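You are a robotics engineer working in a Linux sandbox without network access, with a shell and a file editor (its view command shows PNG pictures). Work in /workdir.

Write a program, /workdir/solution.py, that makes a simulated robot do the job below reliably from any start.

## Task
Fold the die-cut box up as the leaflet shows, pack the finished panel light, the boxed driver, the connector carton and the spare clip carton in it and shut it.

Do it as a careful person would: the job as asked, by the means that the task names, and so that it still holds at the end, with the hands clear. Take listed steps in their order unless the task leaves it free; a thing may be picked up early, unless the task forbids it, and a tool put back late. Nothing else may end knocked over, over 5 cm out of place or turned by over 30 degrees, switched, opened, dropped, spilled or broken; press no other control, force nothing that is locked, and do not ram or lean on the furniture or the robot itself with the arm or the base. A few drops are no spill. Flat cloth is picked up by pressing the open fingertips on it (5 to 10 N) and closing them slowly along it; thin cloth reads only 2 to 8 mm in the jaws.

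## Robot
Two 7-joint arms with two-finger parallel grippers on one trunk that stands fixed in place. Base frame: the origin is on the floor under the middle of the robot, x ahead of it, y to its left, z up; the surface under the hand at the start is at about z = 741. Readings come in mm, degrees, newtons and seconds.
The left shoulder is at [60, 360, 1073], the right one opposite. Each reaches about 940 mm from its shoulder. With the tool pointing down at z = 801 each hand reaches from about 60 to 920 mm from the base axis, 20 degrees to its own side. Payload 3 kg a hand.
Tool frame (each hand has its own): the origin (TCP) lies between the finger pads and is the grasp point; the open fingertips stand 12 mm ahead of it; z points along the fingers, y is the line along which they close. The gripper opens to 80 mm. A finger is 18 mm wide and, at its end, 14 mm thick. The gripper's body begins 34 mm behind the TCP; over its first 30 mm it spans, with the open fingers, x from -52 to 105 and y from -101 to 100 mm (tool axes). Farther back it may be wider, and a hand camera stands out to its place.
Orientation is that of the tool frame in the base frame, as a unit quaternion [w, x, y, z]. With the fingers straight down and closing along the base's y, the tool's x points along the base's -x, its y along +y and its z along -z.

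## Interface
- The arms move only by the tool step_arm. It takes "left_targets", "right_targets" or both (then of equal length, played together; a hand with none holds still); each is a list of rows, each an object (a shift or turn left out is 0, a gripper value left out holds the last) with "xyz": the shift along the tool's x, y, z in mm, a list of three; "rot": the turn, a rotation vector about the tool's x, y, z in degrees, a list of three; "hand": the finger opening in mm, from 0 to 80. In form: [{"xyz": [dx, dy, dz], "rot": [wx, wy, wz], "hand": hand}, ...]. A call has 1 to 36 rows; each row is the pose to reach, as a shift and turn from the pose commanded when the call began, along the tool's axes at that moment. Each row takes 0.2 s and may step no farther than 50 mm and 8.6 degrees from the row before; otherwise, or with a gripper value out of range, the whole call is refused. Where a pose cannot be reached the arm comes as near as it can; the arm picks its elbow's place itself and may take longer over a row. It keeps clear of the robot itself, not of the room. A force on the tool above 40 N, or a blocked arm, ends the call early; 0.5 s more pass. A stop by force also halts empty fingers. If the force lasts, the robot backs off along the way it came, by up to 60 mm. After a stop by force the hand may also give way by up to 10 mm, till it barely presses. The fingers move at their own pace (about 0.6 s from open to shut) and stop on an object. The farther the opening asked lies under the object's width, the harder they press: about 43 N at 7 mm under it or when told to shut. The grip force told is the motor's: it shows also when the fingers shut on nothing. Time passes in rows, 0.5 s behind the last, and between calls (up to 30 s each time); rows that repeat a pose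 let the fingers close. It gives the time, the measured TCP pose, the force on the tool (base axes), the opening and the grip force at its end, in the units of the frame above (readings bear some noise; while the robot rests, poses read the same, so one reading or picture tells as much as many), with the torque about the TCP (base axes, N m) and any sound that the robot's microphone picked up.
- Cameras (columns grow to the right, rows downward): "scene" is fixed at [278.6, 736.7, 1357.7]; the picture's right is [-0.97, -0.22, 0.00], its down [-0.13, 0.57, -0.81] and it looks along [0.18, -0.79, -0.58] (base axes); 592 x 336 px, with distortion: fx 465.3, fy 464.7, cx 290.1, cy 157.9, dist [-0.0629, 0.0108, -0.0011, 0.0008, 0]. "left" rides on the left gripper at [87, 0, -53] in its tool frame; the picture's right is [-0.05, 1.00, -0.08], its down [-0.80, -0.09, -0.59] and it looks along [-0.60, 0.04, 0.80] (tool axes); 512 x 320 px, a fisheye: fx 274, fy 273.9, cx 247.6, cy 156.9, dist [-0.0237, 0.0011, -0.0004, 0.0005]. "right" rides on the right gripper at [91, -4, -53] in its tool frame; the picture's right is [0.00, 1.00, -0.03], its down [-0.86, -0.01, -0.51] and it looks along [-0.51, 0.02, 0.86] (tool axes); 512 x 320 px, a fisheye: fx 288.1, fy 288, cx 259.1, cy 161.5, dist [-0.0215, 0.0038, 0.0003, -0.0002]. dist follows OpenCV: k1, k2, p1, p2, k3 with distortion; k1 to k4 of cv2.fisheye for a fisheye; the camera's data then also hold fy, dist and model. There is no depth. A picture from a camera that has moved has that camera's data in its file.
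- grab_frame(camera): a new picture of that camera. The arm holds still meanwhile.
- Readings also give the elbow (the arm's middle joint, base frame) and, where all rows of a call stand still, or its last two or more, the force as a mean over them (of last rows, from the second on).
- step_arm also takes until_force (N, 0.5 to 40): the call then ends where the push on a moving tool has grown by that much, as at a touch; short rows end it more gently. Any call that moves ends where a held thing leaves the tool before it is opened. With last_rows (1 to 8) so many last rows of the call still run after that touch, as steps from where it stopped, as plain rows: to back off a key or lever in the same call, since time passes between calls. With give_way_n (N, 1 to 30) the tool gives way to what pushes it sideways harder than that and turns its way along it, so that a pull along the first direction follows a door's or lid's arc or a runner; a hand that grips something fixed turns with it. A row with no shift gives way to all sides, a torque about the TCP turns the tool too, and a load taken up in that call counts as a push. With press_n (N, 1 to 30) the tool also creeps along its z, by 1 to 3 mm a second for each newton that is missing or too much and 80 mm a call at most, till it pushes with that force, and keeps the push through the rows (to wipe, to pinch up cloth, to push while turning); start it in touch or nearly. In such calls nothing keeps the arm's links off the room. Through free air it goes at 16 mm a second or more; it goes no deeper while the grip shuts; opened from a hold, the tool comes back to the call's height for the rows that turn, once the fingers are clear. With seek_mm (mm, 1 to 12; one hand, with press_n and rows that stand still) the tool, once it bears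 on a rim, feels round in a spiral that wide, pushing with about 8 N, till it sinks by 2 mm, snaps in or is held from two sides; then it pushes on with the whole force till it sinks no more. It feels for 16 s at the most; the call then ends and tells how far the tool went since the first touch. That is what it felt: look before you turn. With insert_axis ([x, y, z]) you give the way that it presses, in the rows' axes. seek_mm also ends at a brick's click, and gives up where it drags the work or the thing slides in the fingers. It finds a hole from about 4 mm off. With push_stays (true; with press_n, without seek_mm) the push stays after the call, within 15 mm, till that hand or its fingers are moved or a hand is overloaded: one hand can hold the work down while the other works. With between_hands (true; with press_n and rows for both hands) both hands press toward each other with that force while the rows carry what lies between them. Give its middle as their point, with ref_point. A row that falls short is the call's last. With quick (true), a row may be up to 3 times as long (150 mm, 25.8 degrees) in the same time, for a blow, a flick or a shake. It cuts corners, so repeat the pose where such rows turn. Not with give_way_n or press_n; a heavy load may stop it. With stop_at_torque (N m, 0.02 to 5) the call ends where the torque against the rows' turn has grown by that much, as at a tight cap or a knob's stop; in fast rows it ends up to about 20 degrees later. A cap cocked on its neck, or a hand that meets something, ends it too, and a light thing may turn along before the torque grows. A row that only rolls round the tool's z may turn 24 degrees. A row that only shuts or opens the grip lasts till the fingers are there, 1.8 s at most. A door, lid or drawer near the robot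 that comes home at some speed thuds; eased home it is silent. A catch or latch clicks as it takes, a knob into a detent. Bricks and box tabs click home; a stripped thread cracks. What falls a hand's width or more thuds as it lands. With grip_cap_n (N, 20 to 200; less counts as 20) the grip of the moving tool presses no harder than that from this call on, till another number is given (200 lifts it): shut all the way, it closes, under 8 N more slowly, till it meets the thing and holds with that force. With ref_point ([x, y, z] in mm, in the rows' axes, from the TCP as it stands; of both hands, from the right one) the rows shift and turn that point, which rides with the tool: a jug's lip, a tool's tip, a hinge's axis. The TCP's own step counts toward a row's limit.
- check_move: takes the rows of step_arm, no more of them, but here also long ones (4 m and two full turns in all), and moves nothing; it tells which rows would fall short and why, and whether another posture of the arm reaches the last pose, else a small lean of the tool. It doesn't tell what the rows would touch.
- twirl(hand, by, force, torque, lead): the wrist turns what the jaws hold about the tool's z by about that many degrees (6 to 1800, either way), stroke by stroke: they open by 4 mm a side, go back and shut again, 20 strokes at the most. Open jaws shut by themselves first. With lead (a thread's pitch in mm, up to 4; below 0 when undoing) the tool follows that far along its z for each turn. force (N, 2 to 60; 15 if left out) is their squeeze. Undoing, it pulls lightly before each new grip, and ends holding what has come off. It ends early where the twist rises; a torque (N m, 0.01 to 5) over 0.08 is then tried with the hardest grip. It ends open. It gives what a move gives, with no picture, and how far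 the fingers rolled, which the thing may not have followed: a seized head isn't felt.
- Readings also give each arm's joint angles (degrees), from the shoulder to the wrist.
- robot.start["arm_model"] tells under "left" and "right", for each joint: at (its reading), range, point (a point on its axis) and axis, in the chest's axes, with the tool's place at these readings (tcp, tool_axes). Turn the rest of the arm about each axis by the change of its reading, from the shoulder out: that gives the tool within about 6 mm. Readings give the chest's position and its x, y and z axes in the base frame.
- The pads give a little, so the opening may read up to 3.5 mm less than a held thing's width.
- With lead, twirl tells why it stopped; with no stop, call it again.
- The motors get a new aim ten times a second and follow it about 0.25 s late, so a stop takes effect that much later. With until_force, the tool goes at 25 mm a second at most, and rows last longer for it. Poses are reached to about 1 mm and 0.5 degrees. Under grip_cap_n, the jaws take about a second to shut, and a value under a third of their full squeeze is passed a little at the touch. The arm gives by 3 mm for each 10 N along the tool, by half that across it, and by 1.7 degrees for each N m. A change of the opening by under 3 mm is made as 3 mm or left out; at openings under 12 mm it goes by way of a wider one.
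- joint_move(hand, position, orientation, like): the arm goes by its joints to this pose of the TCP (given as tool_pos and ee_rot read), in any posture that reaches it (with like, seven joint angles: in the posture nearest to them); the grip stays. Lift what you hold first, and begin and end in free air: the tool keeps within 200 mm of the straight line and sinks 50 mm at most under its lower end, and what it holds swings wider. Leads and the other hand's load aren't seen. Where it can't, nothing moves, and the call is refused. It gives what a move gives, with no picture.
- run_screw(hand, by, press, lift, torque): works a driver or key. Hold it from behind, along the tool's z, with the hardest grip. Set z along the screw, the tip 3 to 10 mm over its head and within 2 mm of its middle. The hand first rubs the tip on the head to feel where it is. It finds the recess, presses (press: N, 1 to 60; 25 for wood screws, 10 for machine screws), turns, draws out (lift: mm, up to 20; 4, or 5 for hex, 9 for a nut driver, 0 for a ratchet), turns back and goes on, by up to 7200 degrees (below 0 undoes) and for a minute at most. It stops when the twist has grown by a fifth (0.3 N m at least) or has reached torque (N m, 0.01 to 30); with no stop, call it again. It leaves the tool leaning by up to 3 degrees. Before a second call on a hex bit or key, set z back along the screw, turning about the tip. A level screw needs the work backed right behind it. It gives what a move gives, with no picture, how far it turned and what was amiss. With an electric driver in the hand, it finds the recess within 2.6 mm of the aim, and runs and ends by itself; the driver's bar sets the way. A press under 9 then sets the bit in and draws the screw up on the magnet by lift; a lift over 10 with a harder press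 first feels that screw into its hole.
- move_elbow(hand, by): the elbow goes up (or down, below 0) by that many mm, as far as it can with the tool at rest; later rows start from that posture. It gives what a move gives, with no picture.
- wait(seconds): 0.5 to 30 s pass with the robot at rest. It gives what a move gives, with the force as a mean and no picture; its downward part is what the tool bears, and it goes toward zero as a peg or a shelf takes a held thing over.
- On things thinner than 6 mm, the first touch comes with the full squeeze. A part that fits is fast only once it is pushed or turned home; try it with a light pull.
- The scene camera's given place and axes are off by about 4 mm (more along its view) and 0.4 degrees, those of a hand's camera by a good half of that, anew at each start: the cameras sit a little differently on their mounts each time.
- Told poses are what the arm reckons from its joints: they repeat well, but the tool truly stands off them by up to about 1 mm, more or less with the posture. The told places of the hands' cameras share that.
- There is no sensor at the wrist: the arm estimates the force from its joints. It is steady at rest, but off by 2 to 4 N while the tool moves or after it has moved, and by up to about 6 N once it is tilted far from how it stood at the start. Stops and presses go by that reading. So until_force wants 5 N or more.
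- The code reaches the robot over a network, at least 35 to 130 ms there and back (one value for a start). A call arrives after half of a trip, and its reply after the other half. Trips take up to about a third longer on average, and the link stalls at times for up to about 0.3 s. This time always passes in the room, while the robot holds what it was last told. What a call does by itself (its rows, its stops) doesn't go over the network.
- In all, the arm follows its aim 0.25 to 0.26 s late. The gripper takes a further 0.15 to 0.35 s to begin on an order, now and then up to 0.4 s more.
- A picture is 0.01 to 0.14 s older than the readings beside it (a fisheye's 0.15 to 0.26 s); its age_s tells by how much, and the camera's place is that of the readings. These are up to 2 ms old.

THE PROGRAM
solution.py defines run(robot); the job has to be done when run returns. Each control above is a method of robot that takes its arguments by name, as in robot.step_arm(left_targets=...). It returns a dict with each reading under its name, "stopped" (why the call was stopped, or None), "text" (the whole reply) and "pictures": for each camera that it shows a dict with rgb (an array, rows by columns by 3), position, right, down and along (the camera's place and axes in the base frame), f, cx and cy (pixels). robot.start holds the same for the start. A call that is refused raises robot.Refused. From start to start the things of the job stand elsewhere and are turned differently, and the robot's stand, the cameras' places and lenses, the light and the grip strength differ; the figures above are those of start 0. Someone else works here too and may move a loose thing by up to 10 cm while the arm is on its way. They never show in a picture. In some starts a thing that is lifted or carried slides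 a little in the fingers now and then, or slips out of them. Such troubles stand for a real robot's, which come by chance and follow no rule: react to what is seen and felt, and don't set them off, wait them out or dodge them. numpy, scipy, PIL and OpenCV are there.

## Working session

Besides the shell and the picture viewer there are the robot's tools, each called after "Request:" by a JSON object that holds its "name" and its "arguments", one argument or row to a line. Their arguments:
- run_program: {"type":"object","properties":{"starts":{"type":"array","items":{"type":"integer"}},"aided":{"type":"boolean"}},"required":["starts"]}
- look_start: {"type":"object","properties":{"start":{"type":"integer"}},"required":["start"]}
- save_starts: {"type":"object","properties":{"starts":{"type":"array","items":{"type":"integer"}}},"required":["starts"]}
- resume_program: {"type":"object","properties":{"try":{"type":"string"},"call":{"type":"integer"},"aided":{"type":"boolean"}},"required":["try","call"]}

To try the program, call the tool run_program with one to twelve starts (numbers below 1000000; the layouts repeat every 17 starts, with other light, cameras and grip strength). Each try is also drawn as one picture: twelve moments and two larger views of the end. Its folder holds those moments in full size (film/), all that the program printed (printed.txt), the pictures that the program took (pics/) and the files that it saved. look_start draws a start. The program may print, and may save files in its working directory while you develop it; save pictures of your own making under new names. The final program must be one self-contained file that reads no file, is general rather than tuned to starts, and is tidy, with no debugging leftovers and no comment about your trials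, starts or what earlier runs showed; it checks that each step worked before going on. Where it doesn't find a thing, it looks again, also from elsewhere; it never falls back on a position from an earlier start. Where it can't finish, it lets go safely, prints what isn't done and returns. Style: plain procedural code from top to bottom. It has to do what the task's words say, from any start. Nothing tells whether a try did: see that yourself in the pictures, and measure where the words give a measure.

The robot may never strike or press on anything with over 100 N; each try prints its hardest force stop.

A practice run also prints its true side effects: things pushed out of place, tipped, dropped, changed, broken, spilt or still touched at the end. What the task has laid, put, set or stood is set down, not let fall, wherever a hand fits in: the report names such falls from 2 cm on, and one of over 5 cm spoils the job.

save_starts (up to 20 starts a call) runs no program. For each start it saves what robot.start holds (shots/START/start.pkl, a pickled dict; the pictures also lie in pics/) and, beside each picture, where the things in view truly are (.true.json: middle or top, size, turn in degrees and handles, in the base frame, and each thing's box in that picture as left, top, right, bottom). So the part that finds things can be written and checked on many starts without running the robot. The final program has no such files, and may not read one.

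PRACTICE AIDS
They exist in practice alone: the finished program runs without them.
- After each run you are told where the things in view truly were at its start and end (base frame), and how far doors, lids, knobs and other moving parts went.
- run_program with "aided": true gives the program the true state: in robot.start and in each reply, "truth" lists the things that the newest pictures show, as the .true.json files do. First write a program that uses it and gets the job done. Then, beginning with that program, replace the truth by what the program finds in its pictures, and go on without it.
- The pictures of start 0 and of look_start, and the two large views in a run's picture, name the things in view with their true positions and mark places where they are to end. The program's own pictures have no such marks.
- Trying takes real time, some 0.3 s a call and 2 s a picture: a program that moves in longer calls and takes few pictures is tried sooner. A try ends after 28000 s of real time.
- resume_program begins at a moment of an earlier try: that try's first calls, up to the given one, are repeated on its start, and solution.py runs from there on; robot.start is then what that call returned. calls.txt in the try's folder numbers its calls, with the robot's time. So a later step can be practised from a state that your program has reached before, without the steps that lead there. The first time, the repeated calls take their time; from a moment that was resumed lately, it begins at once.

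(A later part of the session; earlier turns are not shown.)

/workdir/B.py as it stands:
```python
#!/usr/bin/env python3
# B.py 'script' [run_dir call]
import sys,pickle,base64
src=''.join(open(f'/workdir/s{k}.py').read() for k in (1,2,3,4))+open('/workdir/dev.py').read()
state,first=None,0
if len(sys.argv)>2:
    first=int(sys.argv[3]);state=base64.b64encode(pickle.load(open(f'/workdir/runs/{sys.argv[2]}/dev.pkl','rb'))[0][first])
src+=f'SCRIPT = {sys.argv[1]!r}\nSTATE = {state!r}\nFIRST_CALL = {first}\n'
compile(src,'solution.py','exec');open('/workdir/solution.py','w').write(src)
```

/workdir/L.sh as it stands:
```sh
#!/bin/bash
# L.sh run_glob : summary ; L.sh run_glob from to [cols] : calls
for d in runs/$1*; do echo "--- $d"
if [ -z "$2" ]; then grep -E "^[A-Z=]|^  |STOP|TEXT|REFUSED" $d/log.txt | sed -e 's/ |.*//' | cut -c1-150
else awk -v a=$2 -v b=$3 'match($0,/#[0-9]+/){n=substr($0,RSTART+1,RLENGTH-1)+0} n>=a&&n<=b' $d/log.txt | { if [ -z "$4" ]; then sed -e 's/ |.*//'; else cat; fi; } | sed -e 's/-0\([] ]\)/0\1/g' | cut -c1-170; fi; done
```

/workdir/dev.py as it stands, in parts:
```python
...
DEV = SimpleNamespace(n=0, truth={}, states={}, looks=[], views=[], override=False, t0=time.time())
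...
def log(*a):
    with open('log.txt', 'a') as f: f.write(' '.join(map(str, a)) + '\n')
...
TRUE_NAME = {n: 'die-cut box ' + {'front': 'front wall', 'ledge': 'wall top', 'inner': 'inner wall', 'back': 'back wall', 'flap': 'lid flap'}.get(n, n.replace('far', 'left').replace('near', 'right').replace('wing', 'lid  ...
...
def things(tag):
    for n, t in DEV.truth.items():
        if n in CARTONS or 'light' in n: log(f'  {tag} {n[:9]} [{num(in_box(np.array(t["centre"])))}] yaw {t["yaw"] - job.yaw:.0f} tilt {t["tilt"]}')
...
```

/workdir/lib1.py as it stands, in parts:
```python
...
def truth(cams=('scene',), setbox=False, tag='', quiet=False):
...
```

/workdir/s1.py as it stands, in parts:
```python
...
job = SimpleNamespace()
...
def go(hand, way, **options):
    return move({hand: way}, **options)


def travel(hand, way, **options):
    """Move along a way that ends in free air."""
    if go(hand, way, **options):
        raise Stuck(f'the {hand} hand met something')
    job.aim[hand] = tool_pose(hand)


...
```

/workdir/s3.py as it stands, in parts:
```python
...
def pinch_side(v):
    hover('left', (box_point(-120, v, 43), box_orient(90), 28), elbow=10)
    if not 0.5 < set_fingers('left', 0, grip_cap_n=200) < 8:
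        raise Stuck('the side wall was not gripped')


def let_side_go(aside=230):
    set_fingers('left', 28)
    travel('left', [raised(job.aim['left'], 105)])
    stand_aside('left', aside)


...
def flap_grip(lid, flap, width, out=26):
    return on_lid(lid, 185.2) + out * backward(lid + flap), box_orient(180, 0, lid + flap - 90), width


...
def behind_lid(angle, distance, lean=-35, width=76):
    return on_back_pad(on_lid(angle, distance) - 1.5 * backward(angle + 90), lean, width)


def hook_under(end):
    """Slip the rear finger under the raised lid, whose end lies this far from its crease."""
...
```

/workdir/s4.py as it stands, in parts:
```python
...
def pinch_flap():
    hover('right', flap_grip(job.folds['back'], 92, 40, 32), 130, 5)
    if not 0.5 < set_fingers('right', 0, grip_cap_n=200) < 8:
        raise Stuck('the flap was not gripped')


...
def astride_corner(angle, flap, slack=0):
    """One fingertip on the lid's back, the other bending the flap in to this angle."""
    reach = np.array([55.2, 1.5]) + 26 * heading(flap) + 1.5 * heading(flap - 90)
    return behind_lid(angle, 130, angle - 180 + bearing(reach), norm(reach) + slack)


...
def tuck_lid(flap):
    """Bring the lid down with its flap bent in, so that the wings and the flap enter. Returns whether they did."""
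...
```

```bash
cd /workdir && cat >> dev.py <<'E'
def peek(tag='', cams=('scene',)):
    for c in cams: job.robot.grab_frame(camera=c)
    now = {n: DEV.truth[m]['now'] for n, m in TRUE_NAME.items() if m in DEV.truth}
    log('PEEK', tag, f"t={job.reply['time_s']:.0f}", ' '.join(f"{''.join(w[0] for w in n.split()) if ' ' in n else n}={a}" for n, a in now.items()))
def pause(s):
    job.reply = job.robot.wait(seconds=s)
E
cat > x1.py <<'E'
peek('start',('right','left','scene'));things('start')
pinch_flap()
top=76
go('right', [flap_grip(top * t, 92 + (40 - top) * t, 0, 32) for t in np.linspace(0, 1, 16)])
travel('right', [flap_grip(top * t, 92 + (40 - top) * t, 0, 32) for t in np.linspace(1, 0.25, 10)] + [flap_grip(16, 88, 40, 32)] * 4 + [flap_grip(16, 88, 40, 90)])
pinch_side(70)
hook_under(185.2)
go('right', [behind_lid(angle, np.interp(angle, (5, 30, 90), (174, 168, 160))) for angle in np.linspace(5, 100, 28)])
go('right', [behind_lid(102, 150, -45), astride_corner(105, 90, 12), astride_corner(110, 96)], step=8)
let_side_go(320)
tuck_lid(106)
peek('169')
go('right', [behind_lid(angle, 140, -10) for angle in np.linspace(169,173, 8)], until_force=12, step=4)
peek('173')
go('right', [behind_lid(168, 140, -10)], step=3)
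peek('off');pause(5);peek('+5')
go('right', [behind_lid(angle, 140, -10) for angle in np.linspace(169,178, 8)], until_force=12, step=4)
peek('178')
go('right', [behind_lid(168, 140, -10)], step=3)
peek('off');pause(5);peek('+5')
go('right', [behind_lid(angle, 140, -10) for angle in np.linspace(169,181, 8)], until_force=12, step=4)
for n in (12,25):
    go('right', [job.aim['right']] * 12, press_n=n)
    peek(f'press {n}')
    go('right', [behind_lid(166, 140, -10)], step=3)
    peek('off');pause(5);peek('+5');pause(25);peek('+30')
    if n==12: go('right', [behind_lid(angle, 140, -10) for angle in np.linspace(169,181, 8)], until_force=12, step=4)
E
./B.py "$(cat x1.py)" 073_start5 694
```

```text
(no output)
```

Request:
{"name": "resume_program", "arguments": {
  "try": "073_start5",
  "call": 694,
  "aided": true
}}

```text
start 5: the program ran to its end; ended at 1375 s after 19 calls; force stops 4, the hardest at 47 N; side effects: pz box right side is still touched; picture: runs/074_start5/film.png
truly, at the start (base frame, mm): die-cut box middle [608.0, -6.0, 744.0], turned 159.0 degrees; finished panel light middle [645.0, 289.0, 831.0], turned -7.0 degrees; die-cut box inside top [607.0, -8.0, 746.0], turned 159.0 degrees; boxed driver middle [607.0, -486.0, 754.0], turned 68.0 degrees; connector carton middle [671.0, -496.0, 753.0], turned -8.0 degrees; spare clip carton middle [459.0, -470.0, 753.0], turned 168.0 degrees; die-cut box lid flap middle [477.0, -339.0, 744.0], turned to 0.0 degrees (shut 90.0, open 0.0); die-cut box right side middle [472.0, 47.0, 744.0], turned to 0.0 degrees (shut 90.0, open 0.0); die-cut box lid middle [519.0, -232.0, 744.0], turned to 0.0 degrees (shut 90.0, open 0.0); die-cut box right front ear middle [517.0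, 162.0, 744.0], turned to 0.0 degrees (shut 90.0, open 0.0); die-cut box left lid wing middle [644.0, -285.0, 744.0], turned to 0.0 degrees (shut 90.0, open 0.0); die-cut box right back ear middle [427.0, -68.0, 744.0], turned to 0.0 degrees (shut 90.0, open 0.0); spring clip middle [572.0, 291.0, 831.0], turned to -0.0 degrees (shut 0.0, open 140.0); die-cut box right lid wing middle [391.0, -186.0, 744.0], turned to 0.0 degrees (shut 90.0, open 0.0); die-cut box front wall middle [653.0, 110.0, 744.0], turned to -0.0 degrees (shut 90.0, open 0.0); die-cut box wall top middle [664.0, 138.0, 744.0], turned to -0.0 degrees (shut 90.0, open 0.0)
truly, at the end (base frame, mm): die-cut box middle [535.0, -14.0, 744.0], turned 172.0 degrees; finished panel light middle [558.0, -31.0, 763.0], turned 172.0 degrees; boxed driver middle [440.0, -60.0, 757.0], turned 82.0 degrees; connector carton middle [456.0, 68.0, 756.0], turned -8.0 degrees; spare clip carton middle [449.0, 10.0, 756.0], turned 172.0 degrees; die-cut box lid flap middle [487.0, -344.0, 792.0], turned to 88.5 degrees (shut 90.0, open 0.0); die-cut box right front ear middle [459.0, 92.0, 770.0], turned to 89.6 degrees (shut 90.0, open 0.0); die-cut box lid middle [500.0, -254.0, 761.0], turned to -2.1 degrees (shut 90.0, open 0.0); die-cut box right side middle [416.0, 3.0, 771.0], turned to 90.4 degrees (shut 90.0, open 0.0); spring clip middle [486.0, -21.0, 758.0], turned to -0.0 degrees (shut 0.0, open 140.0); die-cut box inner wall middle [547.0, 75.0, 772.0], turned to 99.0 degrees (shut 90.0, open 0.0); die-cut box wall top middle [548.0, 79.0, 798.0], turned to 80.1 degrees (shut 90.0, open 0.0); die-cut box front wall middle [548.0, 82.0, 771.0], turned to 89.6 degrees (shut 90.0, open 0.0); die-cut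 box left lid wing middle [614.0, -272.0, 782.0], turned to 89.2 degrees (shut 90.0, open 0.0); die-cut box right lid wing middle [385.0, -239.0, 782.0], turned to 87.8 degrees (shut 90.0, open 0.0); die-cut box right back ear middle [432.0, -96.0, 770.0], turned to 87.7 degrees (shut 90.0, open 0.0)
truly, parts that move: die-cut box lid flap turns from 90 (shut) to 0 (open) degrees: 0 at the start, -1.3 to 167.4 on the way, 88.5 at the end; die-cut box right side turns from 90 (shut) to 0 (open) degrees: 0 at the start, 0 to 144.3 on the way, 90.4 at the end; die-cut box lid turns from 90 (shut) to 0 (open) degrees: 0 at the start, -2.9 to 11.2 on the way, -2.1 at the end; die-cut box right front ear turns from 90 (shut) to 0 (open) degrees: 0 at the start, -20.6 to 168.3 on the way, 89.6 at the end; die-cut box left lid wing turns from 90 (shut) to 0 (open) degrees: 0 at the start, 0 to 167 on the way, 89.2 at the end; die-cut box right back ear turns from 90 (shut) to 0 (open) degrees: 0 at the start, -20.6 to 168.6 on the way, 87.7 at the end; spring clip turns from 0 (shut) to 140 (open) degrees: -0 at the start, -0 to -0 on the way, -0 at the end; die-cut box right lid wing turns from 90 (shut) to 0 (open) degrees: 0 at the start, -9.5 to 163.9 on the way, 87.8 at the end
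```

```bash
cd /workdir; ./L.sh 074; ./L.sh 074 722 800 | grep "^ #"
```

```text
--- runs/074_start5
PEEK start t=1341 front=89.5 ledge=80.1 inner=99.0 back=3.3 lid=-2.8 flap=91.4 fw=89.2 fbe=88.7 nw=87.8 nbe=87.9
  start finished  [24 -13 20] yaw 179 tilt 180
  start boxed dri [-90 -57 14] yaw 89 tilt 0
  start connector [-91 72 13] yaw -1 tilt 0
  start spare cli [-89 14 13] yaw 179 tilt 0
== #706 hook_under 185.2 t=1364 real=1676
FAIL Stuck('the finger did not get under the lid') hook_under:1225
LOOK #713 end [535 -16 743 -8.4] err[0.6 -1.6 -0.4 -0.3] fro=90 led=80 inn=99 bac=8 lid=-2 fla=88 fw=89 ns=90 nw=88 nfe=90 nbe=88 
  end finished  [25 -12 20] yaw 180 tilt 180
  end boxed dri [-88 -57 14] yaw 90 tilt 0
  end connector [-90 71 13] yaw 0 tilt 0
  end spare cli [-89 13 13] yaw 180 tilt 0
```

```bash
cd /workdir && ls && wc -l s1.py s2.py s3.py s4.py dev.py x1.py
```

```text
B.py
E.py
L.sh
S.sh
cam.py
dev.py
f1.py
f2.py
f3.py
f4.py
f5.py
kin.py
lib0.py
lib1.py
m.py
m_close.py
m_full.py
mont.py
off.py
old
opt.py
ortho.py
pics
runs
s1.py
s2.py
s3.py
s4.py
shots
solution.py
start0
t1.py
t2.py
t3.py
t4.py
t5.py
t6.py
t7.py
t8.py
tile.py
tr.py
v
x1.py
  272 s1.py
  430 s2.py
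  559 s3.py
  216 s4.py
  127 dev.py
   27 x1.py
 1631 total
```

```bash
cd /workdir && cat s1.py
```

```text
"""Fold the die-cut box, pack the panel light and its three cartons in it, and shut it.

Box frame (mm): the origin is on the table under the middle of the box's floor, u runs across the
box away from the robot, v runs from the lid toward the front wall, and z is up.
A pose is (position, rotation matrix), with the finger opening as an optional third part.
"""
from types import SimpleNamespace

import cv2
import numpy as np
from scipy import ndimage
from scipy.spatial.transform import Rotation

UP = np.array([0.0, 0.0, 1.0])
HANDS = ('left', 'right')
SIDE = {'left': 1, 'right': -1}
OTHER = {'left': 'right', 'right': 'left'}
TIP = 12.4      # how far the fingertips stand ahead of the TCP
FINGER = 14.0   # thickness of a fingertip

job = SimpleNamespace()


class Stuck(Exception):
    """A step of the job did not work."""


# ---------------------------------------------------------------- geometry

def norm(vector):
    return np.linalg.norm(vector, axis=-1)


def heading(degrees):
    return np.array([np.cos(np.radians(degrees)), np.sin(np.radians(degrees))])


def bearing(vector):
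    return np.degrees(np.arctan2(vector[1], vector[0]))


def spin(axis, degrees):
    return cv2.Rodrigues(np.asarray(axis, float) / norm(axis) * np.radians(degrees))[0]


def orient(azimuth, lean_x=0, lean_y=0):
    """The tool pointing down, its camera toward the azimuth, its wrist leaning toward x and y."""
    lean = Rotation.from_rotvec([-lean_y, lean_x, 0], degrees=True).as_matrix()
    return lean @ spin(UP, azimuth) @ np.diag([1.0, -1.0, -1.0])


def orient_angles(hand, rotation):
    """The inverse of orient, with the azimuth in the range that this wrist can turn through."""
    wrist = -rotation[:, 2]
    lean = heading(bearing(wrist)) * bearing([wrist[2], norm(wrist[:2])])
    camera = Rotation.from_rotvec([lean[1], -lean[0], 0], degrees=True).apply(rotation[:, 0])
    lowest = -70 if hand == 'left' else 70
    return np.array([(bearing(camera) - lowest) % 360 + lowest, *lean])


def box_vector(u, v, z):
    return spin(UP, job.yaw) @ np.array([u, v, z], float)


def box_point(u, v, z):
    return job.origin + box_vector(u, v, z)


def box_orient(azimuth, lean_u=0, lean_v=0):
    return spin(UP, job.yaw) @ orient(azimuth, lean_u, lean_v)


def in_box(point):
    return (point - job.origin) @ spin(UP, job.yaw)


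def shifted(pose, shift):
    return (pose[0] + shift, *pose[1:])


def opened(pose, width):
    return pose[0], pose[1], width


# ---------------------------------------------------------------- moving the arms

def reading(hand, name):
    return np.array(job.reply[f'{hand}_{name}'], float)


def tool_pose(hand):
    return reading(hand, 'tool_pos'), Rotation.from_quat(np.roll(reading(hand, 'ee_rot'), -1)).as_matrix()


def rows_through(ways, step, turn):
    """Cut the ways of one or both hands into rows of at most step mm and turn degrees."""
    rows = {hand: [job.aim[hand]] for hand in ways}
    for goals in zip(*ways.values()):
        legs = [(hand, rows[hand][-1][0], orient_angles(hand, rows[hand][-1][1]), goal, orient_angles(hand, goal[1]))
                for hand, goal in zip(ways, goals)]
        need = max(max(norm(goal[0] - p) / step, norm(b - a) / turn) for _, p, a, goal, b in legs)
        count = max(1, int(np.ceil(need - 1e-6)))
        for hand, p, a, goal, b in legs:
            for t in np.arange(1, count + 1) / count:
                rows[hand].append((p + (goal[0] - p) * t, orient(*(a + (b - a) * t)), *goal[2:]))
    return {hand: poses[1:] for hand, poses in rows.items()}


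def row_from(origin, pose):
    row = {'xyz': ((pose[0] - origin[0]) @ origin[1]).tolist(),
           'rot': Rotation.from_matrix(origin[1].T @ pose[1]).as_rotvec(degrees=True).tolist()}
    if len(pose) > 2:
        row['hand'] = float(np.clip(pose[2], 0, 80))
    return row


def move(ways, step=40, turn=7.2, **options):
    """Play the ways of one or both hands. Returns whether a force stopped them."""
    rows = rows_through(ways, step, turn)
    for first in range(0, len(next(iter(rows.values()))), 36):
        for hand in ways:
            part = rows[hand][first:first + 36]
            options[f'{hand}_targets'] = [row_from(job.aim[hand], pose) for pose in part]
            job.aim[hand] = part[-1][:2]
        job.reply = job.robot.step_arm(**options)
        job.heard += job.reply['text'].partition('heard:')[2].partition('\n')[0]
        stopped, short = bool(job.reply['stopped']), 'out of reach' in job.reply['text']
        miss = max(norm(tool_pose(hand)[0] - job.aim[hand][0]) for hand in ways)
        if stopped or short or 'press_n' in options:
            job.aim.update({hand: tool_pose(hand) for hand in ways})
        if stopped and 'held thing left' in job.reply['stopped']:
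            done = first + int(job.reply['stopped'].partition('row')[2].split()[0]) - 1
            return move({hand: rows[hand][done:] for hand in ways}, step, turn, **options)
        if stopped:
            return True
        if short and miss > 6:
            raise Stuck('a hand cannot reach')
    return False


def go(hand, way, **options):
    return move({hand: way}, **options)


def travel(hand, way, **options):
    """Move along a way that ends in free air."""
    if go(hand, way, **options):
        raise Stuck(f'the {hand} hand met something')
    job.aim[hand] = tool_pose(hand)


def feel(hand, pose):
    """Creep toward a pose until something is touched."""
    return go(hand, [pose], step=1.5, until_force=5)


def set_fingers(hand, width, **options):
    go(hand, [opened(job.aim[hand], width)] * 5, **options)
    return reading(hand, 'grip_width')


def arm_pose(hand, joints):
    """The tool's pose and the joints' points and axes at these joint angles."""
    model = job.arms[hand]
    rotation, shift = np.transpose(job.reply['chest axes']), np.array(job.reply['chest position'])
    points, axes = [], []
    for angle, zero, point, axis in zip(joints, model['at'], model['point'], model['axis']):
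        points.append(rotation @ point + shift)
        axes.append(rotation @ axis)
        turn = spin(axes[-1], angle - zero)
        rotation, shift = turn @ rotation, turn @ (shift - points[-1]) + points[-1]
    tcp = rotation @ model['tcp'] + shift
    return tcp, rotation @ np.transpose(model['tool_axes']), np.array(points), np.array(axes)


def arm_posture(hand, pose, elbow):
    """Joint angles that reach a pose with the arm upright and its third joint at elbow."""
    azimuth, *lean = orient_angles(hand, pose[1])
    toward = -SIDE[hand] * bearing(pose[0] - job.arms[hand]['point'][0])
    joints = np.array([toward, 25, 0, 115, 0, 40, SIDE[hand] * (azimuth - 180) + toward])
    for share in np.clip(np.linspace(-0.5, 1.5, 40), 0, 1):
        joints[2] = elbow * share
        tcp, rotation, points, axes = arm_pose(hand, joints)
        twist = Rotation.from_matrix(orient(azimuth, *np.multiply(lean, share)) @ rotation.T).as_rotvec()
        slopes = np.hstack([np.cross(axes, tcp - points), 300 * axes]).T
        slopes[:, 2] = 0
        change = slopes.T @ np.linalg.solve(slopes @ slopes.T + 200 * np.eye(6), np.r_[pose[0] - tcp, 300 * twist])
        joints += np.clip(np.degrees(change), -15, 15)
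    return joints


def set_elbow(hand, elbow):
    """Undo the elbow's drift; a larger value swings it out, away from the other arm."""
    if abs(reading(hand, 'joint angles')[2] - elbow) > 12:
        position, rotation = job.aim[hand]
        quaternion = np.roll(Rotation.from_matrix(rotation).as_quat(), 1)
        try:
            job.reply = job.robot.joint_move(hand=hand, position=position.tolist(), orientation=quaternion.tolist(),
                                             like=arm_posture(hand, job.aim[hand], elbow).tolist())
        except job.robot.Refused:
            return
        job.aim[hand] = tool_pose(hand)


def raised(pose, height):
    return shifted(pose, UP * max(0, job.origin[2] + height - pose[0][2]))


def way_out(hand, pose):
    """From a pose above the box out to the hand's own side, clear of the other arm and the lamp."""
    u, v, z = in_box(pose[0])
    side = SIDE[hand]
    low = min(135, in_box(job.rack)[1] - 150) if hand == 'left' else 135
    low = side * max(side * v + 15, low)
    return [(box_point(u, *place), *pose[1:]) for place in
            ((v + 15 * side, z), (low, z + 20), (low + 20 * side, max(z, 205)))]


def stand_aside(hand, v=230):
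    """Take a hand to its own side, from where its camera overlooks the box."""
    job.aim[hand] = tool_pose(hand)
    if in_box(job.aim[hand][0])[2] < 200:
        above = raised(job.aim[hand], 105)
        way = way_out(hand, above)
        travel(hand, [above] + way[:2])
        set_elbow(hand, 5)
        travel(hand, way[2:])
    travel(hand, [(box_point(30, SIDE[hand] * v, 235), box_orient(180 - 90 * SIDE[hand]), 80)])


def hover(hand, pose, height=100, elbow=None):
    """Bring a hand to a pose at the box, coming down on it from this height."""
    above = raised(pose, height)
    way = [raised(job.aim[hand], height)]
    if in_box(way[0][0])[2] > 200:
        way += way_out(hand, above)[:0:-1]
    travel(hand, way + [above])
    if elbow is not None:
        set_elbow(hand, elbow)
    travel(hand, [pose], step=25)


def on_card(u, v, rotation, height):
    """The pose with the shut fingers' lowest corner at this height."""
    sink = min((rotation @ [x, y, TIP])[2] for x in (-9, 9) for y in (-FINGER, FINGER))
    return box_point(u, v, height - sink), rotation, 0


def touch_card(hand, u, v, rotation, height=100, elbow=None):
    """Set the shut fingers on flat card. Returns the force that was read above it."""
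    hover(hand, on_card(u, v, rotation, height), height, elbow)
    idle = reading(hand, 'ft_force')
    travel(hand, [on_card(u, v, rotation, 14)], step=25)
    idle = (idle + reading(hand, 'ft_force')) / 2
    if not feel(hand, on_card(u, v, rotation, -10)):
        raise Stuck('the card was not felt')
    return idle


def hold_down(hand, u, v, rotation, newtons, height=100, elbow=None):
    idle = touch_card(hand, u, v, rotation, height, elbow)
    job.hold = idle, hand, u, v, rotation, newtons
    go(hand, [job.aim[hand]] * 12, press_n=float(newtons - idle @ rotation[:, 2]), push_stays=True)


def keep_holding():
    """Take hold anew if the holding hand has eased off or the card has slid under it."""
    idle, hand, u, v, rotation, newtons = job.hold
    slid = norm((tool_pose(hand)[0] - on_card(u, v, rotation, 0)[0])[:2])
    if (reading(hand, 'ft_force') - idle)[2] < 0.6 * newtons or slid > 10:
        job.aim[hand] = tool_pose(hand)
        hold_down(hand, u, v, rotation, newtons, 30)
```

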